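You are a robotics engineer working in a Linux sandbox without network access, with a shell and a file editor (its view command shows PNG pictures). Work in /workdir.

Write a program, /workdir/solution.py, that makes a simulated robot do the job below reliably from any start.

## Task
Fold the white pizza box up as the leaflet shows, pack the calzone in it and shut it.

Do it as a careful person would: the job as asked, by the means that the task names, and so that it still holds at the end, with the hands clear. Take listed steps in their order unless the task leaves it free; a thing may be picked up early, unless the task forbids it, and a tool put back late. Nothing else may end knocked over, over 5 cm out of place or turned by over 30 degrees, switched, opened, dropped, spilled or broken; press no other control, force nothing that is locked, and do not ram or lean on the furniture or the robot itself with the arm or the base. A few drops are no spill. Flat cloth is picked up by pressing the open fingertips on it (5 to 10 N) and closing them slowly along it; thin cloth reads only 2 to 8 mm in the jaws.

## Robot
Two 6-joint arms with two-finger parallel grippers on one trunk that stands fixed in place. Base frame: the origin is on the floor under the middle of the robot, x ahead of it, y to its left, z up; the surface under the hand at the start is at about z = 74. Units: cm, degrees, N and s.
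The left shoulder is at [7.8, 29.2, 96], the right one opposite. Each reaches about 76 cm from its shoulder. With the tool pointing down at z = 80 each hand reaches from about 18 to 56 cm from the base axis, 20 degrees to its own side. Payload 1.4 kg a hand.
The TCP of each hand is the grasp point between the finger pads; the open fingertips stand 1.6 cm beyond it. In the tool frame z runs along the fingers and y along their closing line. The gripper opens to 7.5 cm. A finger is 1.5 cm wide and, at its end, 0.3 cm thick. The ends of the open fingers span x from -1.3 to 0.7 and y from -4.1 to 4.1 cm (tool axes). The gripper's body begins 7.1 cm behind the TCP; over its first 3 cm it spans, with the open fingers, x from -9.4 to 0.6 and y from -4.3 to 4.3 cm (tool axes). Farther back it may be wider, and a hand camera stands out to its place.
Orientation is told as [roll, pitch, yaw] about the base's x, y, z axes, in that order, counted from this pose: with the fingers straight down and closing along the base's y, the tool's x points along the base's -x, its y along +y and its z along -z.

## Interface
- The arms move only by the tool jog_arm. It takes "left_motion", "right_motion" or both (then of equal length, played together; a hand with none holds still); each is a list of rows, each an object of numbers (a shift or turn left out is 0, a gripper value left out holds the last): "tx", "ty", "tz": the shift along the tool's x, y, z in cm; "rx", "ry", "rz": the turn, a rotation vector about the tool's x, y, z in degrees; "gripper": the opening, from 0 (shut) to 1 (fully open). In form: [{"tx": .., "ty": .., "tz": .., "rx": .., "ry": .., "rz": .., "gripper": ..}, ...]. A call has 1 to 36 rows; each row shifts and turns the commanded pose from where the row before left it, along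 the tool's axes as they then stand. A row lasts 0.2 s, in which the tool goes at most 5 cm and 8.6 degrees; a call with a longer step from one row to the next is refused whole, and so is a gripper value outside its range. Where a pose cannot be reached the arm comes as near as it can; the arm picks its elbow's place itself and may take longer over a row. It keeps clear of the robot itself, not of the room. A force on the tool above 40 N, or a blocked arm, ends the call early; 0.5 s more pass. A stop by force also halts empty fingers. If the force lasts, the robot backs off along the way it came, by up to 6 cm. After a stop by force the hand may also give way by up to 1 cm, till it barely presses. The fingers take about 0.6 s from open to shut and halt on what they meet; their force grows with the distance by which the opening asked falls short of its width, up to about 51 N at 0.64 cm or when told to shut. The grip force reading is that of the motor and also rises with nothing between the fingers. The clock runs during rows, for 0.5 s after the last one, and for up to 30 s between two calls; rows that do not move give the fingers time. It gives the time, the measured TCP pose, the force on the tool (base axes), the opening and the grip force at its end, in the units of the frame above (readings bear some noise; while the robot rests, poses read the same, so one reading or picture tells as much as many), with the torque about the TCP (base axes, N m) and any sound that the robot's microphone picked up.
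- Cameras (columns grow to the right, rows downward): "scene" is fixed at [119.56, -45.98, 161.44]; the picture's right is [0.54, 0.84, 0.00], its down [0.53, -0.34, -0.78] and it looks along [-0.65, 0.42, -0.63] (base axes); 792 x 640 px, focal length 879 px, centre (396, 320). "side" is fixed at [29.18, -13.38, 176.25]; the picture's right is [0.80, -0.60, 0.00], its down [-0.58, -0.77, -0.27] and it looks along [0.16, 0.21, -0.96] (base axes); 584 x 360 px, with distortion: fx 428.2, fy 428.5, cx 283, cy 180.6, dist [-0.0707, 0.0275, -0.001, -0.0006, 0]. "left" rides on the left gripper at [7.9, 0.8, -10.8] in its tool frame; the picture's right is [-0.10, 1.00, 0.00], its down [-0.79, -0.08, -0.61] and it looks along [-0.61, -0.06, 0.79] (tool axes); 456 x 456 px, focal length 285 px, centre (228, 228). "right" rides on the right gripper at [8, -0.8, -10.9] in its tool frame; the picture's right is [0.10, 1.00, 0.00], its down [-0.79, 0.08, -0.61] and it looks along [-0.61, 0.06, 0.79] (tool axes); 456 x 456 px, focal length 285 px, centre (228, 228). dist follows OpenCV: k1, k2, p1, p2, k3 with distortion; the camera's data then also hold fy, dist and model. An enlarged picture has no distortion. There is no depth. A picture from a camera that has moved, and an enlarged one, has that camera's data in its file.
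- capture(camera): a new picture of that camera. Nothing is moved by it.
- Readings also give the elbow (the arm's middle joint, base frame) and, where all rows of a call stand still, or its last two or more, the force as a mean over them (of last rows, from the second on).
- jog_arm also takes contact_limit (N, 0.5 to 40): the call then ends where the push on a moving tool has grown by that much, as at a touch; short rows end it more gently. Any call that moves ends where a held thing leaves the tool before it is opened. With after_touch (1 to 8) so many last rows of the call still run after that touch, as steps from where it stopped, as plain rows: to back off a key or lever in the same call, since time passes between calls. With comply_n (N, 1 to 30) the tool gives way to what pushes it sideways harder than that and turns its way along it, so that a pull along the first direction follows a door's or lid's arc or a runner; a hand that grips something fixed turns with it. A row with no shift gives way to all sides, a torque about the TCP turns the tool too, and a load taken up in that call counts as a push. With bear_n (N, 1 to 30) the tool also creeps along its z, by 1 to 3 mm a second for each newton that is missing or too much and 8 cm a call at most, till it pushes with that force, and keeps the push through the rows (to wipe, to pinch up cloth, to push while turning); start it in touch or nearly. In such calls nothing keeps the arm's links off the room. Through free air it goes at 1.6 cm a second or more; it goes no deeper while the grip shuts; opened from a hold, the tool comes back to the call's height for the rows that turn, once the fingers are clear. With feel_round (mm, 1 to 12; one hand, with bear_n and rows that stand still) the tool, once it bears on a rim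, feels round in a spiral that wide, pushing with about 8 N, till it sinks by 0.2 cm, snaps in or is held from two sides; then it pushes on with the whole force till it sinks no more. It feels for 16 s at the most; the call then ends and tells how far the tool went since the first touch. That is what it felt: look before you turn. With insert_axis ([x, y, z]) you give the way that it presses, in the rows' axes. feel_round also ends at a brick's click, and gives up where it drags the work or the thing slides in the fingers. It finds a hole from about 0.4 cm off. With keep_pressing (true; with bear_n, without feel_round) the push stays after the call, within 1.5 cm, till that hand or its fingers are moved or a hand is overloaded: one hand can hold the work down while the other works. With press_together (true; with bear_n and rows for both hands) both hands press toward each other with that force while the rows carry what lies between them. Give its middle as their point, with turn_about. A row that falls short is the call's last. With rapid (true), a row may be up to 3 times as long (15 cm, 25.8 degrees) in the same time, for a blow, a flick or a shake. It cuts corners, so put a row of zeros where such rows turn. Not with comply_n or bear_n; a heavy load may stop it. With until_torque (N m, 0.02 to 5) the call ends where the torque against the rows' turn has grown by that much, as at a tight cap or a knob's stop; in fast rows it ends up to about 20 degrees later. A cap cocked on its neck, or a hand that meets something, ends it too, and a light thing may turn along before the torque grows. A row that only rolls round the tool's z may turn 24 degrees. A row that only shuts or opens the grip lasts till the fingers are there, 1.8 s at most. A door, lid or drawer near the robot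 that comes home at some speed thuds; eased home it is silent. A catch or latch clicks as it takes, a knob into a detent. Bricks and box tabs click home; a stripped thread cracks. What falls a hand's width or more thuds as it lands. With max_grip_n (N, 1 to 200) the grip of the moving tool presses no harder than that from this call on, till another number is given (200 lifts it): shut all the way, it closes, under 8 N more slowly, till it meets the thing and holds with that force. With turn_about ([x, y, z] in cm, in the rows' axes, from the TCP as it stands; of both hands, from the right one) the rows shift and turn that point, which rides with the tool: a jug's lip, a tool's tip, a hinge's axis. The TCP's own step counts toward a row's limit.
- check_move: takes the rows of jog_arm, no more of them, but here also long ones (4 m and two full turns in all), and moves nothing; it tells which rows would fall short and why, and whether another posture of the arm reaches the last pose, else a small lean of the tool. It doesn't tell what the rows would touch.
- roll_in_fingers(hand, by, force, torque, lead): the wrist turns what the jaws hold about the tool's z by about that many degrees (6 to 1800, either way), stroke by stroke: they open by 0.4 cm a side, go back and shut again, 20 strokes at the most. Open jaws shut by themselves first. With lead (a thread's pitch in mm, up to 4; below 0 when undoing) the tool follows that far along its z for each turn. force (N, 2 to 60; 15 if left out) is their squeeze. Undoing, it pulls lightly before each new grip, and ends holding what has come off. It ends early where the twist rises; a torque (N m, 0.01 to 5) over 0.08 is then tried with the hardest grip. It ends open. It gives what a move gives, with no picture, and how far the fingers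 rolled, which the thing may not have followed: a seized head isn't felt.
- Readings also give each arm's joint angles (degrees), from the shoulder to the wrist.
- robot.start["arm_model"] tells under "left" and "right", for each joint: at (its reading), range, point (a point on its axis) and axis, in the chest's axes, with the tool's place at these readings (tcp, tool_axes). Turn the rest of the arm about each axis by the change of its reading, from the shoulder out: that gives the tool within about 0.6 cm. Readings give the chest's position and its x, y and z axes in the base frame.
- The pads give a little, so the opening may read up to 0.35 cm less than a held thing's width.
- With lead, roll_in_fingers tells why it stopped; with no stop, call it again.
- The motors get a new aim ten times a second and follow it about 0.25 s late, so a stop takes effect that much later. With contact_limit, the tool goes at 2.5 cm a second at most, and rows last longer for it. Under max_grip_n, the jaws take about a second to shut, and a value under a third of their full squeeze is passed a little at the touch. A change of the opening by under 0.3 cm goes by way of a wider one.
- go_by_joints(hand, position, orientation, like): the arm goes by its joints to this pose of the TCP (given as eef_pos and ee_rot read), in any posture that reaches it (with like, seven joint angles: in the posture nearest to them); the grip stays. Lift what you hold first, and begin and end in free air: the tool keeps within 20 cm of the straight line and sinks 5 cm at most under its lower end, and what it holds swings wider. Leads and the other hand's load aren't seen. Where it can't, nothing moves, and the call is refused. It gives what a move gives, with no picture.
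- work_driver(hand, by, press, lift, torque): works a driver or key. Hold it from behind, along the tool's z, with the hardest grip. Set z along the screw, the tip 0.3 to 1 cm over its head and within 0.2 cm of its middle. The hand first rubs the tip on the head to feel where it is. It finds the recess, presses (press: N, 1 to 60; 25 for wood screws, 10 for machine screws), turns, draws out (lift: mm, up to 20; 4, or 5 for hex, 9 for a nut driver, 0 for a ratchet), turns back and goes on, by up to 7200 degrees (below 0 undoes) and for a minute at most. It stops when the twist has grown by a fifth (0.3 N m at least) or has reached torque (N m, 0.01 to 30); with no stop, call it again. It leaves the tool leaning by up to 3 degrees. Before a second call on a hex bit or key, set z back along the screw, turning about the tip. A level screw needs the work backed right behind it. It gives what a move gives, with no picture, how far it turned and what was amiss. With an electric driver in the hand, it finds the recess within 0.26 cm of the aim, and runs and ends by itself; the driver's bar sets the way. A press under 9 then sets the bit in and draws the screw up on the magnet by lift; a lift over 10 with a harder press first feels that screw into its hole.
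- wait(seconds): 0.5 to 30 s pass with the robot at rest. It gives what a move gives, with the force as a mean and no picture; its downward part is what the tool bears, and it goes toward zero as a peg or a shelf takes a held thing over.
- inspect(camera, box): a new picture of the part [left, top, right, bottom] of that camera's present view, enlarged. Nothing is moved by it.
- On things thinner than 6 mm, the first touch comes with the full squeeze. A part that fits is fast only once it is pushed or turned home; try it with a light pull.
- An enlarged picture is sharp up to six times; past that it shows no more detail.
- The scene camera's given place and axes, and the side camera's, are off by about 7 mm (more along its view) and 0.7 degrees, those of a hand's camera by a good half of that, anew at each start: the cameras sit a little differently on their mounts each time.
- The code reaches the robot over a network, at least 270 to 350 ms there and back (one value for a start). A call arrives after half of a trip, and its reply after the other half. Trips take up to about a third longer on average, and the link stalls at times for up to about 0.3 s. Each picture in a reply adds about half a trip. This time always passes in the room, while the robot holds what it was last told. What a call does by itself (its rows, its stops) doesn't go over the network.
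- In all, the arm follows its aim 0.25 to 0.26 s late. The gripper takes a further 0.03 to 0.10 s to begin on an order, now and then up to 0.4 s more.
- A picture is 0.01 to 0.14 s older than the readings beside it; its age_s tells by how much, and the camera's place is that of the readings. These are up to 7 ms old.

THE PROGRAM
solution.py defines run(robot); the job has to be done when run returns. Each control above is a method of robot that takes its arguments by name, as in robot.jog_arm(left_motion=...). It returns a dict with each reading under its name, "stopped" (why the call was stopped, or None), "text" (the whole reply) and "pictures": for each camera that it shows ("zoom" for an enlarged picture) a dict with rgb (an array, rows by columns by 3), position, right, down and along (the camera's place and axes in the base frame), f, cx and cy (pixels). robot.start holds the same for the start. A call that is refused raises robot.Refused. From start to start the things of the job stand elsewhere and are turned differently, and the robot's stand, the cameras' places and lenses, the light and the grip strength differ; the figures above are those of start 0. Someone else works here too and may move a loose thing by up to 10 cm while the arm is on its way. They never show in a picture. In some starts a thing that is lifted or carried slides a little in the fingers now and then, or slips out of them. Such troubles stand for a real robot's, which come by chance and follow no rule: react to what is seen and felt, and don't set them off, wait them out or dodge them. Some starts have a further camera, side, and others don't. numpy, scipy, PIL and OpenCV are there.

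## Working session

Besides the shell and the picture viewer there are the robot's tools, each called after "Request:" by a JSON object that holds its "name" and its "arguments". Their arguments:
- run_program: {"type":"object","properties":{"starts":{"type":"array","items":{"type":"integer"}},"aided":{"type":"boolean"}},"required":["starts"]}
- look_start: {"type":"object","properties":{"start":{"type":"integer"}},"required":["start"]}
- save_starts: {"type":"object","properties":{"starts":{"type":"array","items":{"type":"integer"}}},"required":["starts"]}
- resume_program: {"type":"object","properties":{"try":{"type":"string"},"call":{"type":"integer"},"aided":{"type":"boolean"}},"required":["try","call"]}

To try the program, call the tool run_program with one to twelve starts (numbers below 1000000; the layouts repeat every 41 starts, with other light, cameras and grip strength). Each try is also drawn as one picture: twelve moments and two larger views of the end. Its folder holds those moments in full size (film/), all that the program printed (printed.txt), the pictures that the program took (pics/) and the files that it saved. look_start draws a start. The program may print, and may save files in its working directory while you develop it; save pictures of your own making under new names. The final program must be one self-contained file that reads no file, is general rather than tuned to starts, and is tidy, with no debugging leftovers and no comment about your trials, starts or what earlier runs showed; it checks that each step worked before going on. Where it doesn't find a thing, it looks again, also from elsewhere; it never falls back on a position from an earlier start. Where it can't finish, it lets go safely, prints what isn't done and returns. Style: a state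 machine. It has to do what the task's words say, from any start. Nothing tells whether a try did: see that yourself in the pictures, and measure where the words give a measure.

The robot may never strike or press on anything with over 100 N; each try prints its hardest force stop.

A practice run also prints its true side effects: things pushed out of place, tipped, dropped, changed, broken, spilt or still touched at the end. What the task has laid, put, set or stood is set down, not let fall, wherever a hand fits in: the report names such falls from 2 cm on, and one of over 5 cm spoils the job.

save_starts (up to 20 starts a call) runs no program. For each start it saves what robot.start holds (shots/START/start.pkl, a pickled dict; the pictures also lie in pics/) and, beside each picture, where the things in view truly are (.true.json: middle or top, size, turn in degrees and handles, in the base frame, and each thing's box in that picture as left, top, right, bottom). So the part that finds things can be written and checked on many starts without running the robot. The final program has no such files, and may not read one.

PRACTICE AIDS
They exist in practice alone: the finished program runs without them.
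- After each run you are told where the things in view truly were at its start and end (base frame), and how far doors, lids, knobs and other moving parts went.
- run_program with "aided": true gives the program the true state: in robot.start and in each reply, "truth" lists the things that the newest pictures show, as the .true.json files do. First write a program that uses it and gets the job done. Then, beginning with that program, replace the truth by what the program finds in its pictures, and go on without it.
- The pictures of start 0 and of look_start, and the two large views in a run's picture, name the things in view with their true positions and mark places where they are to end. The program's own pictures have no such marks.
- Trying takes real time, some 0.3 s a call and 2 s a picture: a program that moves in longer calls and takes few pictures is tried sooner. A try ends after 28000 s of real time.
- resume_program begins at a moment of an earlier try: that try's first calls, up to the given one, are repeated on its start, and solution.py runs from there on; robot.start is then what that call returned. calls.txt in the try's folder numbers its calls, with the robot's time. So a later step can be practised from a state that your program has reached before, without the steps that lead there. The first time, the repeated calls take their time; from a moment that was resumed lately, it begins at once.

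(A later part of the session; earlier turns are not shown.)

```bash
cd /workdir && ls && wc -l src/*.py dev.py && cat src/a_base.py src/b_arm.py src/c_box.py
```

```text
__pycache__
a1.py
a2.py
a3.py
cm.pkl
core.py
dev.py
fit22.pkl
kin.py
lay.py
lg
lib.py
mk.py
mz.py
o1.txt
o2.txt
pics
runs
s36.py
shots
solution.py
src
start0
t1.py
t2.py
t3.py
t4.py
t5.py
t6.py
t7.py
t8.py
tools.py
v
vis.py
why.py
   78 src/a_base.py
  143 src/b_arm.py
  108 src/c_box.py
  136 src/d_hands.py
  172 src/e_plan.py
  250 src/f_work.py
  194 src/g_folds.py
   78 dev.py
 1159 total
"""Folds the pizza box as the leaflet shows, packs the calzone in it and shuts it."""
import itertools
from collections import namedtuple
from functools import cached_property

import cv2
import numpy as np
from scipy.optimize import least_squares
from scipy.spatial.transform import Rotation

TABLE = 74.0
X, Y, Z = np.eye(3)
HANDS = ('left', 'right')
OTHER = {'left': 'right', 'right': 'left'}


class Trouble(Exception):
    """A step could not be carried out as planned."""


# ---------------------------------------------------------------- geometry

def unit(v):
    v = np.asarray(v, float)
    return v / (np.linalg.norm(v, axis=-1, keepdims=True) + 1e-12)


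def sin(degrees):
    return np.sin(np.radians(degrees))


def cos(degrees):
    return np.cos(np.radians(degrees))


def bearing(v):
    return np.degrees(np.arctan2(v[..., 1], v[..., 0]))


def level(degrees):
    """The level unit vector with this bearing."""
    return np.stack([cos(degrees), sin(degrees), np.zeros(np.shape(degrees))], -1)


def wrap(degrees, period=360):
    return (degrees + period / 2) % period - period / 2


def turn(axis, degrees):
    """Rotation matrices about one axis, for one angle or an array of them."""
    x, y, z = unit(axis)
    cross = np.array([[0, -z, y], [z, 0, -x], [-y, x, 0]])
    degrees = np.asarray(degrees, float)[..., None, None]
    return np.eye(3) + sin(degrees) * cross + (1 - cos(degrees)) * (cross @ cross)


def from_vector(degrees):
    return Rotation.from_rotvec(np.radians(degrees)).as_matrix()


def to_vector(matrix):
    return np.degrees(Rotation.from_matrix(matrix).as_rotvec())


def apply(matrix, v):
    return (matrix @ np.asarray(v, float)[..., None])[..., 0]


def inverse(matrix):
    return np.swapaxes(matrix, -1, -2)


def tool(along, closing):
    """Tool axes with the fingers along one direction, closing as nearly as possible along another."""
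    z = unit(along)
    x = unit(np.cross(closing, z))
    z = np.broadcast_to(z, x.shape)
    return np.stack([x, np.cross(z, x), z], -1)


# ---------------------------------------------------------------- the arms

JOINTS = [0, 1, 3, 4, 5, 6]
MIDDLE = np.array([0, 0, 0, 0, 90.0, 0])
DOWN = np.diag([-1.0, 1.0, -1.0])
TIP = 1.6
NO_FORCE = np.zeros(3)
JAWS = 7.5
STIFFNESS = np.array([75, 75, 75, 13, 12, 10.0])
# Balls (x, y, z, radius) round the hand, in tool axes from the middle between the fingertips.
FINGER = np.array([(-0.2, 0, -0.6, 0.6), (-0.8, 0.2, -2.2, 1.2), (-1.7, 0.5, -4.4, 2.0), (-1.2, 0.8, -7.2, 1.8),
                   (-4.6, 0.8, -7.2, 1.8)])
PALM = np.array([(-1.6, 3.0, -10.3, 2.4), (-1.6, -3.0, -10.3, 2.4), (-7.2, 3.0, -10.3, 2.4), (-7.2, -3.0, -10.3, 2.4),
                 (-4.4, 0, -12.0, 3.6), (-4.4, 0, -17.5, 3.6), (1.5, 0, -14.5, 1.3), (4.8, 0, -14.0, 1.3),
                 (8.6, 0, -13.2, 2.2)])
LINK_RADII = np.array([4.5, 3.8, 4.6, 3.2, 3.2, 3.2, 3.2, 3.6, 4.4, 3.4, 3.4, 3.4, 3.4])
RADII = np.r_[FINGER[:, 3], FINGER[:, 3], PALM[:, 3], LINK_RADII]
FINGER_BALLS = 2 * len(FINGER)


class Arm:
    """Kinematics of one arm. A pose is the point between the fingertips and the tool's axes."""

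    def __init__(self, start, hand):
        self.name, model = hand, start['arm_model'][hand]
        mirror = np.sign(model['axis'][0][2])
        self.signs = np.array([mirror, 1, 1, 1, mirror, mirror])
        at = self.angles(model['at'])
        points = np.array(model['point'])[JOINTS] + start['chest position']
        self.limits = np.sort([self.angles(end) for end in np.transpose(model['range'])], 0).T
        self.foot = points[0] * [1, 1, 0]
        flat = (points - self.foot) @ turn(Z, at[0])
        upper, fore = flat[2] - flat[1], flat[3] - flat[2]
        self.shoulder = flat[1] * [1, 0, 1]
        self.upper, self.fore = np.linalg.norm(upper), np.linalg.norm(fore)
        self.bend = np.degrees(np.arctan2(fore[0], fore[2])) - at[1] - at[2]
        pitch = at[1:4].sum()
        down = np.array([sin(pitch), 0, cos(pitch)])
        self.neck = (flat[4] - flat[3]) @ down
        wrist = points[3] + self.neck * apply(turn(Z, at[0]), down)
        self.hand = np.array(model['tool_axes']) @ (np.add(model['tcp'], start['chest position']) - wrist) + TIP * Z
        self.offsets, self.sag = np.zeros(6), np.zeros(6)

    def angles(self, reading):
        """Joint readings, counted the same way round on both arms."""
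        return MIDDLE + self.signs * (np.array(reading, float)[JOINTS] - MIDDLE)

    def chain(self, q):
        """Points on the six joint axes, the axes, and the pose."""
        q = np.asarray(q, float)
        out, side = level(q[..., 0]), level(q[..., 0] + 90)

        def ray(angle):
            return out * sin(angle)[..., None] + Z * cos(angle)[..., None]

        pitch = q[..., 1:4].sum(-1)
        shoulder = self.foot + out * self.shoulder[0] + Z * self.shoulder[2]
        elbow = shoulder + self.upper * ray(q[..., 1])
        neck = elbow + self.fore * ray(q[..., 1] + q[..., 2] + self.bend)
        wrist = neck + self.neck * ray(pitch)
        axes = turn(Z, q[..., 0]) @ turn(Y, pitch - 180) @ turn(X, 90 - q[..., 4]) @ turn(Z, -q[..., 5]) @ DOWN
        points = np.stack([self.foot + 0 * out, shoulder, elbow, neck, wrist, wrist], -2)
        lines = np.stack([Z + 0 * out, side, side, side, ray(pitch + 90), axes[..., 2]], -2)
        return points, lines, wrist + apply(axes, self.hand), axes

    def pose(self, q):
        return self.chain(q)[2:]

    def solve(self, tip, axes):
        """Joint angles for poses, and how many degrees they keep from the nearest limit."""
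        wrist = tip - apply(axes, self.hand) - self.foot
        q1 = bearing(wrist)
        local = turn(Z, -q1) @ axes @ DOWN
        pitch = 180 + np.degrees(np.arctan2(local[..., 0, 2], local[..., 2, 2]))
        q5 = 90 + np.degrees(np.arcsin(np.clip(local[..., 1, 2], -1, 1)))
        q6 = -np.degrees(np.arctan2(local[..., 1, 0], local[..., 1, 1]))
        out = np.hypot(wrist[..., 0], wrist[..., 1]) - self.shoulder[0] - self.neck * sin(pitch)
        up = wrist[..., 2] - self.shoulder[2] - self.neck * cos(pitch)
        stretch = (out ** 2 + up ** 2 - self.upper ** 2 - self.fore ** 2) / (2 * self.upper * self.fore)
        elbow = np.degrees(np.arccos(np.clip(stretch, -1, 1)))
        q2 = np.degrees(np.arctan2(out, up) - np.arctan2(self.fore * sin(elbow), self.upper + self.fore * cos(elbow)))
        q3 = elbow - self.bend
        q = np.stack(np.broadcast_arrays(q1, q2, q3, pitch - q2 - q3, q5, q6), -1)
        room = np.minimum(q - self.limits[:, 0], self.limits[:, 1] - q).min(-1)
        return q, np.minimum(room, (elbow - 22) / 2 - 100 * np.maximum(stretch - 1, 0))

    def balls(self, q, gap=0.0):
        """Middles of the balls that enclose the arm; their radii are RADII."""
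        points, lines, tip, axes = self.chain(q)
        half = np.asarray(gap, float)[..., None, None] / 2 * Y
        finger = FINGER[:, :3] + half
        local = np.concatenate([finger, finger * [1, -1, 1], PALM[:, :3] + 0 * half], -2)
        shoulder, elbow, neck, wrist = (points[..., k, :] for k in range(1, 5))
        fore = unit(neck - elbow)
        crook = neck - self.fore * cos(self.bend) * (
            fore * cos(self.bend) - np.cross(lines[..., 2, :], fore) * sin(self.bend))
        links = [wrist - 6.0 * lines[..., 4, :], (neck + wrist) / 2 - 4.0 * lines[..., 4, :]]
        links += [neck + (crook - neck) * share for share in (0, 0.2, 0.4, 0.6, 0.8, 1.0)]
        links += [elbow + (shoulder - elbow) * share for share in (0, 0.2, 0.4, 0.6, 0.8)]
        return np.concatenate([tip[..., None, :] + local @ inverse(axes), np.stack(links, -2)], -2)

    def load(self, q):
        """Torque of the arm's own weight on each joint, N m."""
        points, lines, tip, axes = self.chain(q)
        middles = [(points[..., 1, :] + points[..., 2, :]) / 2, (points[..., 2, :] + points[..., 3, :]) / 2,
                   points[..., 4, :], points[..., 4, :], tip + apply(axes, [-4, 0, -12.6])]
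        total = 0
        for link, (mass, middle) in enumerate(zip((1.3, 0.9, 0.4, 0.4, 0.75), middles), 1):
            torque = np.sum(lines * np.cross(middle[..., None, :] - points, -0.0981 * mass * Z), -1)
            total = total + torque * (np.arange(6) <= link)
        return total

    def error(self, q):
        """True joint angles less those that the motors read."""
        return self.offsets + self.sag * self.load(q)

    def levers(self, q):
        """How far the fingertips move for a turn of each joint, cm per radian."""
        points, lines, tip, _ = self.chain(q)
        return np.cross(lines, tip[..., None, :] - points)

    def give(self, q):
        """How far a force moves the fingertips, cm per N."""
        levers = self.levers(q)
        return levers.T @ (levers / STIFFNESS[:, None]) / 100

    def told(self, q, force=NO_FORCE):
        """The joint angles to ask for, so that the arm truly stands at these and presses with this force."""
        bend = np.degrees(apply(self.levers(q), force) / 100 / STIFFNESS)
        return np.clip(q - self.error(q) + bend, *self.limits.T)

    def shells(self, q, gap, force=NO_FORCE):
        """The arm's balls where they truly are, and where the robot's own guard takes them to be."""
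        return np.stack([self.balls(q, gap), self.balls(self.told(q, force), gap)], -3)


def arm_gap(these, those, radii=RADII):
    """The least distance between two arms' shells; leading dimensions broadcast."""
    these, those = (np.float32(shells - [30, 0, 95]) for shells in (these, those))
    squares = (these ** 2).sum(-1)[..., None] + (those ** 2).sum(-1)[..., None, :] - 2 * these @ inverse(those)
    return (np.sqrt(np.abs(squares)) - np.float32(radii[:, None] + radii)).min((-1, -2, -3))


# ---------------------------------------------------------------- the box

CARD = 0.3
SIDES = {'left': -1, 'right': 1}
ENDS = {'front': -1, 'back': 1}
# A panel hangs on its parent at a point, reaches out from it in a direction and has an outline. All are
# given in the flat blank: from the middle of the base, u to the right and v toward the lid.
Panel = namedtuple('Panel', 'parent hinge out outline')
Block = namedtuple('Block', 'middle axes half')


def blank_panels():
    def whole(half):
        return half + [(-u, v) for u, v in reversed(half)]

    panels = {
        'base': Panel(None, (0, 0), (0, -1), whole([(8.65, -9.15), (8.65, 9.15)])),
        'front wall': Panel('base', (0, -9.15), (0, -1), whole([(8.82, -14.46), (8.82, -9.15)])),
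        'wall top': Panel('front wall', (0, -14.46), (0, -1), whole([(8.42, -15.12), (8.42, -14.46)])),
        'inner wall': Panel('wall top', (0, -15.12), (0, -1), whole(
            [(3.0, -20.37), (3.25, -20.7), (6.3, -20.7), (6.55, -20.37), (8.13, -20.37), (8.42, -15.12)])),
        'back wall': Panel('base', (0, 9.15), (0, 1), whole([(8.7, 9.15), (8.7, 14.46)])),
        'lid': Panel('back wall', (0, 14.46), (0, 1), whole([(8.33, 14.46), (8.33, 31.79)])),
        'lid flap': Panel('lid', (0, 31.79), (0, 1), whole([(7.7, 31.85), (6.56, 36.25)]))}
    wing = [(8.2, 15.0), (9.03, 15.15), (10.07, 15.83), (11.03, 16.94), (11.9, 18.4), (12.74, 19.95), (12.74, 29.4),
            (8.2, 31.2)]
    ear = [(9.05, 8.82), (13.83, 8.82), (13.83, 12.8), (12.85, 14.8), (9.05, 14.8)]
    for side, s in SIDES.items():
        panels[f'{side} side'] = Panel('base', (8.65 * s, 0), (s, 0),
                                       [(8.65 * s, -8.9), (13.98 * s, -8.9), (13.98 * s, 8.9), (8.65 * s, 8.9)][::s])
        panels[f'{side} lid wing'] = Panel('lid', (8.2 * s, 24.5), (s, 0), [(u * s, v) for u, v in wing][::s])
        for end, e in ENDS.items():
            panels[f'{side} {end} ear'] = Panel(f'{side} side', (8.65 * s, 8.82 * e), (0, e),
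                                                [(u * s, v * e) for u, v in ear][::s * e])
    return {name: Panel(p.parent, np.r_[p.hinge, 0.0], np.r_[p.out, 0.0], np.array([(u, v, 0) for u, v in p.outline]))
            for name, p in panels.items()}


PANELS = blank_panels()


def width(name):
    """How far a panel reaches from its crease."""
    panel = PANELS[name]
    return ((panel.outline - panel.hinge) @ panel.out).max()


def carried_by(name):
    """A panel and all that hang on it."""
    return [name] + [other for child, p in PANELS.items() if p.parent == name for other in carried_by(child)]


class Box:
    """Where the box lies, and by how many degrees each crease is folded."""

    def __init__(self, middle, yaw, angles=None):
        self.middle, self.yaw = np.array([middle[0], middle[1], TABLE]), float(yaw)
        self.angles = {**dict.fromkeys(PANELS, 0.0), **(angles or {})}
        self.axes = turn(Z, yaw)
        self.u, self.v = self.axes[:, 0], self.axes[:, 1]
        self.frames = {'base': (self.axes, self.middle + Z * CARD / 2)}

    def folded(self, angles):
        return Box(self.middle, self.yaw, {**self.angles, **angles})

    def toward(self, other, share):
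        """The box on its way to the place of another."""
        return Box(self.middle + (other.middle - self.middle) * share, self.yaw + (other.yaw - self.yaw) * share,
                   self.angles)

    def rim(self):
        """Points all along the panels' edges."""
        outlines = [self.outline(name) for name in PANELS]
        return np.concatenate([np.linspace(a, b, int(np.linalg.norm(b - a) / 2.5) + 1, endpoint=False)
                               for outline in outlines for a, b in zip(outline, np.roll(outline, 1, 0))])

    def at(self, u, v, height=0.0):
        return self.middle + apply(self.axes, np.stack(np.broadcast_arrays(u, v, height), -1))

    def frame(self, name):
        """The turn and the shift that take a panel's middle plane from the flat blank to the room."""
        if name not in self.frames:
            panel = PANELS[name]
            axes, shift = self.frame(panel.parent)
            fold = turn((panel.out[1], -panel.out[0], 0), self.angles[name])
            self.frames[name] = axes @ fold, shift + axes @ (panel.hinge - fold @ panel.hinge)
        return self.frames[name]

    def crease(self, name):
        """A point on a panel's crease, the way it points when flat, and the way it folds."""
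        axes, shift = self.frame(PANELS[name].parent)
        return shift + axes @ PANELS[name].hinge, axes @ PANELS[name].out, axes[:, 2]

    def outline(self, name):
        axes, shift = self.frame(name)
        return shift + PANELS[name].outline @ axes.T

    def blocks(self, without=()):
        """The panels that stand off the table, as things to keep clear of."""
        blocks = []
        for name, panel in PANELS.items():
            if name not in without and self.outline(name)[:, 2].max() > TABLE + 1.8:
                axes, shift = self.frame(name)
                low, high = panel.outline.min(0), panel.outline.max(0)
                blocks.append(Block(shift + axes @ (low + high) / 2, axes, (high - low + Z * CARD) / 2))
        return blocks
```

```bash
cd /workdir && cat src/d_hands.py src/e_plan.py
```

```text
# ---------------------------------------------------------------- moving the hands

# The point between the fingertips, the tool's axes, the opening and the force to press with.
Pose = namedtuple('Pose', 'tip axes gap force')
FULL_GRIP = 200
SLIPPED = 'left the tool'


def between(a, b, share):
    axes = a.axes @ from_vector(to_vector(a.axes.T @ b.axes) * share)
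    return Pose(a.tip + (b.tip - a.tip) * share, axes, b.gap, a.force + (b.force - a.force) * share)


def tcp(tip, axes):
    return tip - TIP * axes[..., 2]


class Hands:
    """Takes the fingertips along paths in the room, allowing for the arms' errors and their give."""

    def __init__(self, robot, start):
        self.robot, self.reply = robot, robot.start
        self.arms = {hand: Arm(start, hand) for hand in HANDS}
        self.aim, self.goal = {}, {}
        for hand in HANDS:
            self.settle(hand, self.opening(hand))

    def note(self, reply):
        if 'left_joint angles' in reply:
            self.reply = reply
        return reply

    def read(self, hand):
        return self.arms[hand].angles(self.reply[f'{hand}_joint angles'])

    def joints(self, hand):
        return self.read(hand) + self.arms[hand].error(self.read(hand))

    def pose(self, hand):
        return self.arms[hand].pose(self.joints(hand))

    def opening(self, hand):
        return self.reply[f'{hand}_grip_width']

    def shells(self, hand):
        return self.arms[hand].shells(self.joints(hand), self.opening(hand), self.goal[hand].force)

    def settle(self, hand, gap=None):
        """Take the place where a free hand has come to rest as the one that it is told to be at."""
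        self.aim[hand] = self.arms[hand].pose(self.read(hand))
        self.goal[hand] = Pose(*self.pose(hand), self.goal[hand].gap if gap is None else gap, NO_FORCE)

    def wait(self, seconds):
        for part in np.diff(np.r_[np.arange(0, seconds, 30), seconds]):
            self.note(self.robot.wait(seconds=float(max(part, 0.5))))

    def play(self, paths, pace=3.0, **options):
        """Take one hand or both through lists of poses, at up to pace cm a row. Tells why they stopped short."""
        last = {hand: self.goal[hand] for hand in paths}
        steps = {hand: [] for hand in paths}
        for poses in zip(*paths.values()):
            count = max(self.rows_for(last[hand], pose, pace) for hand, pose in zip(paths, poses))
            for hand, pose in zip(paths, poses):
                steps[hand] += [between(last[hand], pose, k / count) for k in range(1, count + 1)]
                last[hand] = pose
        rows = self.rows(steps)
        self.goal.update(last)
        for first in range(0, len(rows[next(iter(rows))]), 36):
            reply = self.note(self.robot.jog_arm(
                **{f'{hand}_motion': rows[hand][first:first + 36] for hand in rows}, **options))
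            trouble = reply['stopped'] or ('out of reach' if 'out of reach' in reply['text'] else None)
            if trouble:
                for hand in paths:
                    self.settle(hand, self.opening(hand))
                return trouble
        return None

    def move(self, hand, path, pace=3.0, **options):
        trouble = self.play({hand: path}, pace, **options)
        if trouble and SLIPPED in trouble:
            trouble = self.play({hand: path[-1:]}, pace, **options)
        if trouble and SLIPPED not in trouble:
            raise Trouble(f'the {hand} hand was stopped: {trouble}')

    def track(self, paths, most=8.0, pace=1.5, free=NO_FORCE, **options):
        """Follow paths against a load, pushing the harder (by up to most N) the more the fingertips lag.

        Along the direction free the paths' own force is kept. Gives each hand's lag at the end.
        """
        across = np.eye(3) - np.outer(free, free)
        extra, lags = dict.fromkeys(paths, NO_FORCE), {}
        for poses in zip(*paths.values()):
            for _ in range(3):
                trouble = self.play({hand: [pose._replace(force=pose.force + extra[hand])]
                                     for hand, pose in zip(paths, poses)}, pace, **options)
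                if trouble and SLIPPED not in trouble:
                    raise Trouble(f'a hand was stopped: {trouble}')
                for hand, pose in zip(paths, poses):
                    lags[hand] = across @ (pose.tip - self.pose(hand)[0])
                    push = extra[hand] + 0.7 * np.linalg.solve(self.arms[hand].give(self.joints(hand)), lags[hand])
                    push = across @ push
                    extra[hand] = push * min(1, most / (np.linalg.norm(push) + 1e-9))
                self.trace(poses, lags, extra)
                if max(np.linalg.norm(lag) for lag in lags.values()) < 0.55:
                    break
        return lags

    def trace(self, poses, lags, extra):
        pass

    @staticmethod
    def rows_for(a, b, pace):
        shift = max(np.linalg.norm(b.tip - a.tip), np.linalg.norm(tcp(b.tip, b.axes) - tcp(a.tip, a.axes)))
        swing = np.linalg.norm(to_vector(a.axes.T @ b.axes))
        return int(max(shift / pace, swing / min(8, 3.5 * pace), np.linalg.norm(b.force - a.force) / 4)) + 1

    def command(self, hand, pose):
        arm = self.arms[hand]
        return Pose(*arm.pose(arm.told(arm.solve(pose.tip, pose.axes)[0], pose.force)), pose.gap, NO_FORCE)

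    def rows(self, steps):
        rows = {hand: [] for hand in steps}
        aims = {hand: [self.command(hand, pose) for pose in poses] for hand, poses in steps.items()}
        for poses in zip(*aims.values()):
            begin = {hand: Pose(*self.aim[hand], 0, NO_FORCE) for hand in steps}
            count = max(self.rows_for(begin[hand], pose, 4.8) for hand, pose in zip(steps, poses))
            for hand, pose in zip(steps, poses):
                for k in range(1, count + 1):
                    (tip, axes), new = self.aim[hand], between(begin[hand], pose, k / count)
                    step = np.r_[axes.T @ (tcp(new.tip, new.axes) - tcp(tip, axes)), to_vector(axes.T @ new.axes),
                                 np.clip(pose.gap / JAWS, 0, 1)]
                    rows[hand].append(dict(zip(('tx', 'ty', 'tz', 'rx', 'ry', 'rz', 'gripper'), step.round(4).tolist())))
                    self.aim[hand] = new.tip, new.axes
        return rows


# ---------------------------------------------------------------- planning

BEAM = Block(np.array([2.3, 0, 82.0]), np.eye(3), np.array([14.3, 43, 3.0]))
MAST = Block(np.array([-1.0, 0, 110.0]), np.eye(3), np.array([5, 5, 25.0]))
COLUMN = 8.5
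ARM_ROOM = 1.5
ON_HAND = FINGER_BALLS + len(PALM)
# Ways to do one stroke: tips[way, moment], axes[way, moment], gaps[moment], forces[moment] and cost[way].
Ways = namedtuple('Ways', 'tips axes gaps forces cost')
BULKY = FINGER_BALLS + np.array([4, 5, 8, 9, 10, 11, 13])


class Plan:
    """One of the ways, as one arm would take it."""

    def __init__(self, cost, arm, ways, q, balls):
        self.cost, self.arm, self.hand, self.ways, self.q, self.balls = cost, arm, arm.name, ways, q, balls

    @cached_property
    def path(self):
        return [Pose(*pose) for pose in zip(*self.arm.pose(self.q), self.ways.gaps, self.ways.forces)]

    @cached_property
    def shells(self):
        return self.arm.shells(self.q, self.ways.gaps, self.ways.forces)


def block_gap(points, blocks):
    """The distance of each point from the nearest block."""
    gap = np.full(points.shape[:-1], 99.0)
    for block in blocks:
        beyond = np.abs((points - block.middle) @ block.axes) - block.half
        gap = np.minimum(gap, np.linalg.norm(np.maximum(beyond, 0), axis=-1) + np.minimum(beyond.max(-1), 0))
    return gap


def trunk_gap(balls):
    return (block_gap(balls, [BEAM, MAST]) - RADII - 1.0)[..., :-2].min(-1)


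def clearance(balls, things, card, swept=()):
    """By how much an arm has more room than it needs: from the robot, the table, other things and the card.

    The fingers alone may come near the swept card.
    """
    room = np.minimum(block_gap(balls, card), block_gap(balls, things) - 1.0) - RADII
    room = np.minimum(room, trunk_gap(balls)[..., None])
    body = np.minimum(block_gap(balls, swept), balls[..., 2] - TABLE) - RADII - 0.4
    own = np.linalg.norm(balls[..., :ON_HAND, None, :] - balls[..., None, -7:, :], axis=-1) - RADII[:ON_HAND, None]
    return np.minimum(np.minimum(room.min(-1), body[..., FINGER_BALLS:].min(-1)), own.min((-1, -2)) - 5.5)


def leaning(toward, degrees):
    """The fingers' direction when their tips lean from straight down toward a level direction."""
    degrees = np.asarray(degrees, float)[..., None]
    return -Z * cos(degrees) + toward * sin(degrees)


def attitudes(leans, bearings=12, rolls=12):
    """Tool axes that lean by these angles to all sides, rolled all the way round."""
    pointing = [leaning(level(b), lean) for lean in leans for b in np.arange(0, 360, 360 / bearings if lean else 360)]
    return tool(np.array(pointing)[:, None], level(np.arange(0, 360, 360 / rolls))).reshape(-1, 3, 3)


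def lean_of(axes):
    return np.degrees(np.arccos(np.clip(-axes[..., 2, 2], -1, 1)))


def bulge(axes, direction):
    """How far the end of the shut fingers stands out from its middle in a direction."""
    x, y, _ = np.moveaxis(np.abs(apply(inverse(axes), direction)), -1, 0)
    return 0.75 * x + 0.3 * y


def overhang(axes, direction):
    """By how many degrees the flank of the shut fingers that faces this way draws back from their tip."""
    edges = unit([(0, 0.25, -1), (0, -0.25, -1), (-0.84, 0.25, -1), (-0.84, -0.25, -1)])
    return -np.degrees(np.arcsin((apply(inverse(axes), direction) @ edges.T).max(-1)))


def feasible(arm, ways, things, card, swept=(), most=40):
    """The best ways that one arm can take, as plans."""
    q, room = arm.solve(ways.tips, np.broadcast_to(ways.axes, ways.tips.shape + (3,)))
    room = np.where(np.abs(np.diff(q, axis=1)).max((1, 2), initial=0) < 60, room.min(1), -1)
    cost = ways.cost + 0.02 * np.maximum(14 - room, 0) ** 2
    good = np.flatnonzero(room > 3)
    good = good[np.argsort(cost[good])][:max(400, most)]
    balls = arm.balls(q[good], ways.gaps)
    clear = clearance(balls, things, card, swept).min(1, initial=9)
    told = arm.balls(arm.told(q[good][clear > 0], ways.forces), ways.gaps)
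    clear[clear > 0] = np.minimum(clear[clear > 0], trunk_gap(told).min(1, initial=9) - 0.5)
    cost = cost[good] + 0.4 * np.maximum(1.5 - clear, 0) ** 2
    return [Plan(cost[k], arm, ways, q[good[k]], balls[k]) for k in np.argsort(cost) if clear[k] > 0][:most]


def crowding(gaps):
    """The cost of two arms coming this near."""
    return np.where(gaps > ARM_ROOM, 0.25 * np.maximum(4.5 - gaps, 0) ** 2, np.inf)


def best_pair(these, those, moments, extra=0.0):
    """The best two plans, one from each list, that keep the arms apart; the second's moments match the first's."""
    best = (np.inf, None, None)
    if not these or not those:
        return best
    a, b = (np.array([plan.balls[:, None, BULKY] for plan in plans]) for plans in (these, those))
    costs = np.add.outer([plan.cost for plan in these], [plan.cost for plan in those]) + extra
    rough = np.min([arm_gap(a[:, None, k], b[:, moments[k]], RADII[BULKY])
                    for k in np.linspace(0, len(moments) - 1, 5).round().astype(int)], 0)
    least = costs + crowding(rough)
    for i, j in zip(*np.unravel_index(np.argsort(least, None)[:150], least.shape)):
        if least[i, j] + 0.3 >= best[0]:
            break
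        cost = costs[i, j] + crowding(arm_gap(these[i].shells, those[j].shells[moments]).min())
        if cost < best[0]:
            best = (cost, these[i], those[j])
    return best


def route(arm, begin, end, gap, things, card, other):
    """Joint angles that lead from one posture to another with room to spare, or None."""
    def legs(a, b):
        return a[..., None, :] + (b - a)[..., None, :] * np.linspace(0, 1, 14)[:, None]

    def room(q):
        shells = arm.shells(q, gap)
        balls = shells[..., 0, :, :]
        return np.min([clearance(balls, things, card), trunk_gap(shells[..., 1, :, :]),
                       arm_gap(shells, other) - ARM_ROOM, balls[..., :FINGER_BALLS, 2].min(-1) - TABLE - 1], 0)

    def free(a, b):
        a, b = np.broadcast_arrays(a, b)
        q = legs(a, b)
        tips = arm.pose(q)[0]
        need = 3.0
        for place, spare in zip(places, spares):
            need = np.minimum(need, spare - 0.3 + 0.3 * np.linalg.norm(tips - place, axis=-1))
        return (room(q) >= need).all(-1)

    places, spares = arm.pose(np.array([begin, end]))[0], room(np.array([begin, end]))
    if free(begin, end):
        return [end]
    random = np.random.default_rng(0)
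    for spread in (12, 25, 45):
        stops = begin + (end - begin) * random.uniform(-0.1, 1.1, (160, 1)) + random.normal(0, spread, (160, 6))
        stops = np.clip(stops - [0, spread / 2, 0, 0, 0, 0], *(arm.limits + [8, -8]).T)
        stops[:, 2] = np.maximum(stops[:, 2], 25)
        stops = stops[room(stops) > 3]
        stops = stops[np.argsort(np.linalg.norm(stops - begin, axis=1) + np.linalg.norm(stops - end, axis=1))][:70]
        out, home = free(begin, stops), free(stops, end)
        if (out & home).any():
            return [stops[out & home][0], end]
        for first in stops[out][:6]:
            onward = stops[home][:12][free(first, stops[home][:12])]
            if len(onward):
                return [first, onward[0], end]
    return None


def leaflet_blocks(middle, yaw):
    """The leaflet's leaning sheet and the prop behind it."""
    axes, foot = turn(Z, yaw), np.r_[middle[:2], TABLE]
    return [Block(foot + axes @ [0, -2.5, 13.2], axes @ turn(X, -27), np.array([21, 0.4, 14.9])),
            Block(foot + axes @ [0, 4.8, 8], axes, np.array([21, 4.9, 8]))]


def board_blocks(middle, yaw):
    """The serving board, and the calzone however it lies on it."""
    axes, foot = turn(Z, yaw), np.r_[middle[:2], TABLE]
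    return [Block(foot, axes, np.array([10, 6, 1.2])), Block(foot, axes, np.array([6, 5, 4.2]))]
```

```bash
cd /workdir && cat src/f_work.py
```

```text
# ---------------------------------------------------------------- working with one hand while the other holds

PIN_FORCE = 16.0
SLIDE_FORCE = 9.0
HOVER = 8.5
# The box before a stroke, the ways to do it, the ways to hold the card down meanwhile, the panels that the
# fingers may touch, the room that those sweep, and the points under which the table has to be.
Stroke = namedtuple('Stroke', 'box ways pins touched swept borne')


def pin_ways(spots, costs):
    """Shut fingers come down on one of some spots of the card and press on it."""
    axes = attitudes((0, 20, 40), 8, 6)
    tips = spots[:, None] + Z * bulge(axes, -Z)[:, None]
    tips = tips[:, :, None] + Z * np.array([HOVER, 3, 0, 0])[:, None]
    cost = np.asarray(costs)[:, None] + (lean_of(axes) / 35) ** 2
    return Ways(tips.reshape(-1, 4, 3), np.tile(axes, (len(spots), 1, 1))[:, None], np.zeros(4),
                -Z * np.array([0, 0, 0, PIN_FORCE])[:, None], cost.ravel())


class Bench:
    """Both arms at work on the box, among the things that are to stay as they are."""

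    def __init__(self, hands):
        self.hands, self.arms = hands, hands.arms
        self.box, self.things, self.edge, self.pin = None, [], None, None

    def parked(self, hand):
        side = 1 if hand == 'left' else -1
        return np.array([-12.0 * side, -12, 105, 70, 90, 0])

    def travel(self, hand, end, gap, grip=FULL_GRIP, polite=True):
        """Take a free hand to a posture; the other makes way if it has to and can."""
        hands, arm, other = self.hands, self.arms[hand], OTHER[hand]

        def find():
            return route(arm, hands.joints(hand), end, gap, self.things, self.box.blocks(), hands.shells(other))

        stops = find()
        if stops is None and polite and not (self.pin and self.pin.hand == other):
            self.park(other)
            stops = find()
        if stops is None:
            raise Trouble(f'no clear way for the {hand} arm')
        path, last = [], hands.joints(hand)
        for stop in stops:
            count = int(np.abs(stop - last).max() / 3) + 2
            path += [Pose(*arm.pose(q), gap, NO_FORCE) for q in np.linspace(last, stop, count)[1:]]
            last = stop
        hands.settle(hand)
        hands.move(hand, thinned(path), 4.5, max_grip_n=grip)
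        hands.settle(hand)

    def park(self, hand):
        if self.pin and self.pin.hand == hand:
            self.unpin()
        if np.abs(self.hands.joints(hand) - self.parked(hand)).max() > 10:
            self.travel(hand, self.parked(hand), self.hands.goal[hand].gap, polite=False)

    def approach(self, plan):
        self.travel(plan.hand, plan.q[0], plan.path[0].gap)

    def on_table(self, points):
        """How far points lie inside the table's near edge."""
        return points @ self.edge[0] - self.edge[1]

    def choose(self, stroke):
        """The cost of a stroke, the best plan for it, and that for the hand that holds the card down."""
        if self.on_table(stroke.borne).min() < 1:
            return np.inf, None, None
        best, card = (np.inf, None, None), stroke.box.blocks(stroke.touched)
        for hand in HANDS:
            works = feasible(self.arms[hand], stroke.ways, self.things, card, stroke.swept, 30)
            if works and works[0].cost < best[0]:
                choice = (works[0].cost, works[0], None)
                if stroke.pins:
                    pins = feasible(self.arms[OTHER[hand]], stroke.pins, self.things, stroke.box.blocks(), most=600)
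                    choice = best_pair(works, pins, [-1] * len(works[0].q))
                best = min(best, choice, key=lambda choice: choice[0])
        return best

    def begin(self, stroke):
        """Press the card down with one hand if the stroke needs it, and bring the other to the stroke's start."""
        _, work, pin = self.choose(stroke)
        if work is None:
            raise Trouble('the arms do not reach there')
        self.unpin()
        self.make_way(pin or work)
        if pin:
            self.approach(pin)
            self.hands.move(pin.hand, pin.path[1:2])
            self.hands.settle(pin.hand)
            self.pin = pin
            self.hands.move(pin.hand, pin.path[2:], 1.5)
        self.approach(work)
        return work

    def places(self):
        """The places that the box can be slid to in a straight line, and the effort of each."""
        box = self.box
        steps = np.array(list(itertools.product(range(-21, 22, 3), range(-21, 22, 3), range(-48, 49, 8))), float)
        rim = (box.rim() - box.middle)
        stand = box.at(np.array([-6, 6, 6, -6]), np.array([-6, -6, 6, 6])) - box.middle

        def room(steps):
            spin, middle = inverse(turn(Z, steps[:, 2])), (box.middle + steps * [1, 1, 0])[:, None]
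            points = middle + rim @ spin
            return np.stack([block_gap(points, self.things).min(1) - 2.0, block_gap(points, [BEAM]).min(1) - 1.5,
                             np.linalg.norm(points[..., :2], axis=-1).min(1) - COLUMN - 1.5,
                             self.on_table(middle + stand @ spin).min(1) - 1.0], -1)

        now = np.minimum(room(np.zeros((1, 3))), 0)
        for share in (1, 0.5, 0.25, 0.75):
            steps = steps[(room(steps * share) >= now * (1 - share) - 0.1).all(1)]
        effort = np.hypot(np.hypot(steps[:, 0], steps[:, 1]) / 10, steps[:, 2] / 25)
        return [(effort[k], Box(box.middle + steps[k] * [1, 1, 0], box.yaw + steps[k, 2], box.angles))
                for k in np.argsort(effort) if effort[k] > 0]

    def arrange(self, strokes, good=5.5):
        """Slide the box, if need be, to where the arms can do the strokes that strokes(box) yields."""
        def rate(box, limit):
            worst = 0
            for stroke in strokes(box):
                worst = max(worst, self.choose(stroke)[0])
                if worst >= limit:
                    break
            return worst

        best = (rate(self.box, np.inf), None, None)
        if best[0] < good:
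            return False
        for effort, box in self.places():
            if effort + 1.5 >= best[0]:
                break
            cost = rate(box, best[0] - effort - 0.5) + effort + 0.5
            plans = (self.carry_plans(box) or self.slide_plans(box)) if cost < best[0] else None
            if plans:
                best = (cost, box, plans)
        if not np.isfinite(best[0]):
            raise Trouble('there is no place for the box where the arms reach it')
        if best[1]:
            (self.slide if len(best[2]) > 1 else self.carry)(best[2])
            self.box = best[1]
        return best[1] is not None

    def carry_plans(self, goal):
        """A plan for one hand to take a standing wall and draw the box to another place by it."""
        stops = [self.box.toward(goal, share) for share in (0, 0, 0, 0.25, 0.5, 0.75, 1, 1, 1)]
        heights = np.array([HOVER - 2.5, 0, 0, 0.4, 0.4, 0.4, 0, 0, HOVER - 2.5])[:, None]
        gaps = np.array([4, 4, 0, 0, 0, 0, 0, 3, 3.0])
        plans = []
        for name in ('left side', 'right side', 'front wall'):
            if abs(self.box.angles[name] - 90) > 22:
                continue
            frames = [box.frame(name) for box in stops]
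            hinge, out = PANELS[name].hinge, PANELS[name].out
            along = np.cross(out, Z)
            choices = list(itertools.product((0, -3.5, 3.5), range(-40, 41, 10), (1, -1)))
            tips = [[shift + axes @ (hinge + out * 2.6 + along * place) for axes, shift in frames] + Z * heights
                    for place, _, _ in choices]
            axes = [np.array([axes for axes, _ in frames]) @ tool(along * sin(tilt) - out * cos(tilt), Z * flip)
                    for _, tilt, flip in choices]
            ways = Ways(np.array(tips), np.array(axes), gaps, np.zeros((len(stops), 3)),
                        np.array([(place / 5) ** 2 + (tilt / 35) ** 2 for place, tilt, _ in choices]))
            card = {k: stops[k].blocks([name, 'wall top', 'inner wall']) for k in (1, 7)}
            plans += [plan for hand in HANDS for plan in feasible(self.arms[hand], ways, self.things, [])
                      if all((block_gap(plan.balls[k], card[k]) - RADII).min() > 0.3 for k in card)]
        return sorted(plans, key=lambda plan: plan.cost)[:1]

    def carry(self, plans):
        plan, = plans
        self.unpin()
        self.make_way(plan)
        self.approach(plan)
        self.hands.move(plan.hand, plan.path[1:2], 2)
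        self.hands.move(plan.hand, plan.path[2:3] * 5 + plan.path[3:7], 1.5, max_grip_n=30)
        self.hands.move(plan.hand, plan.path[7:8] * 4 + plan.path[8:], 2)
        self.hands.settle(plan.hand)

    def make_way(self, plan):
        """Park the other arm if it is near the path of this plan."""
        if arm_gap(plan.shells, self.hands.shells(OTHER[plan.hand])).min() < 7:
            self.park(OTHER[plan.hand])

    def slide_plans(self, goal):
        """Plans for both hands to press on the card, well apart, and take it to another place."""
        stops = [self.box.toward(goal, share) for share in (0, 0, 0, 0, 0.25, 0.5, 0.75, 1, 1, 1)]
        heights = np.array([HOVER, 3, 0, 0, 0, 0, 0, 0, 0, HOVER])
        forces = -Z * SLIDE_FORCE * np.array([0, 0, 0, 1, 1, 1, 1, 1, 0, 0])[:, None]
        axes = attitudes((0, 20, 40), 8, 6)
        spots = np.array(list(itertools.product((-4.5, 0, 4.5), (-5, 0, 5))) + [
            (u, v) for v, name in ((-12, 'front wall'), (12, 'back wall')) for u in (-4, 4)
            if abs(self.box.angles[name]) < 4])
        tracks = np.stack([box.at(*spots.T, CARD) for box in stops], 1)
        tracks = tracks[self.on_table(tracks).min(1) > 2]
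        tips = (tracks + Z * heights[:, None])[:, None] + Z * bulge(axes, -Z)[:, None, None]
        ways = Ways(tips.reshape(-1, len(stops), 3), np.tile(axes, (len(tracks), 1, 1))[:, None], np.zeros(len(stops)),
                    forces, np.tile((lean_of(axes) / 35) ** 2, len(tracks)))
        card = {k: stops[k].blocks() for k in (2, 7)}
        plans = [[plan for plan in feasible(self.arms[hand], ways, self.things, [], most=150)
                  if all((block_gap(plan.balls[k], card[k]) - RADII).min() > 0 for k in card)] for hand in HANDS]
        if not all(plans):
            return None
        left, right = (np.array([plan.balls[2, 0] for plan in side]) for side in plans)
        apart = np.linalg.norm(left[:, None] - right, axis=-1)
        cost, *pair = best_pair(*plans, np.arange(len(stops)), np.where(apart > 9, np.maximum(4 - apart / 4, 0) ** 2, np.inf))
        return pair if np.isfinite(cost) else None

    def slide(self, plans):
        self.unpin()
        self.make_way(plans[0])
        for plan in plans:
            self.approach(plan)
        paths = {plan.hand: with_drag(plan.path) for plan in plans}
        for first, last in ((1, 2), (2, 4), (4, 8), (8, 10)):
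            part = {hand: path[first:last] for hand, path in paths.items()}
            if first == 4:
                self.hands.track(part, free=Z)
            elif self.hands.play(part, 1.5 if first == 2 else 3):
                raise Trouble('sliding the box was stopped')
            if first in (1, 8):
                for hand in HANDS:
                    self.hands.settle(hand)

    def unpin(self):
        if self.pin:
            pin, self.pin = self.pin, None
            if arm_gap(pin.shells, self.hands.shells(OTHER[pin.hand])).min() < ARM_ROOM:
                self.pin = pin
                self.park(OTHER[pin.hand])
                self.pin = None
            self.hands.play({pin.hand: pin.path[-2::-1]})
            self.hands.settle(pin.hand)


def with_drag(path):
    """A path for sliding, with the force that the table's friction takes."""
    return [pose._replace(force=pose.force + unit(pose.tip - path[k - 1].tip) * 0.5 * SLIDE_FORCE * (4 <= k < 8))
            for k, pose in enumerate(path)]


def thinned(path):
    """Every pose of a dense path that a row at full speed would end on."""
    kept = [path[0]]
    for pose, after in zip(path[1:], path[2:]):
        if Hands.rows_for(kept[-1], after, 4.5) > 1:
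            kept.append(pose)
    return kept + path[-1:]
```

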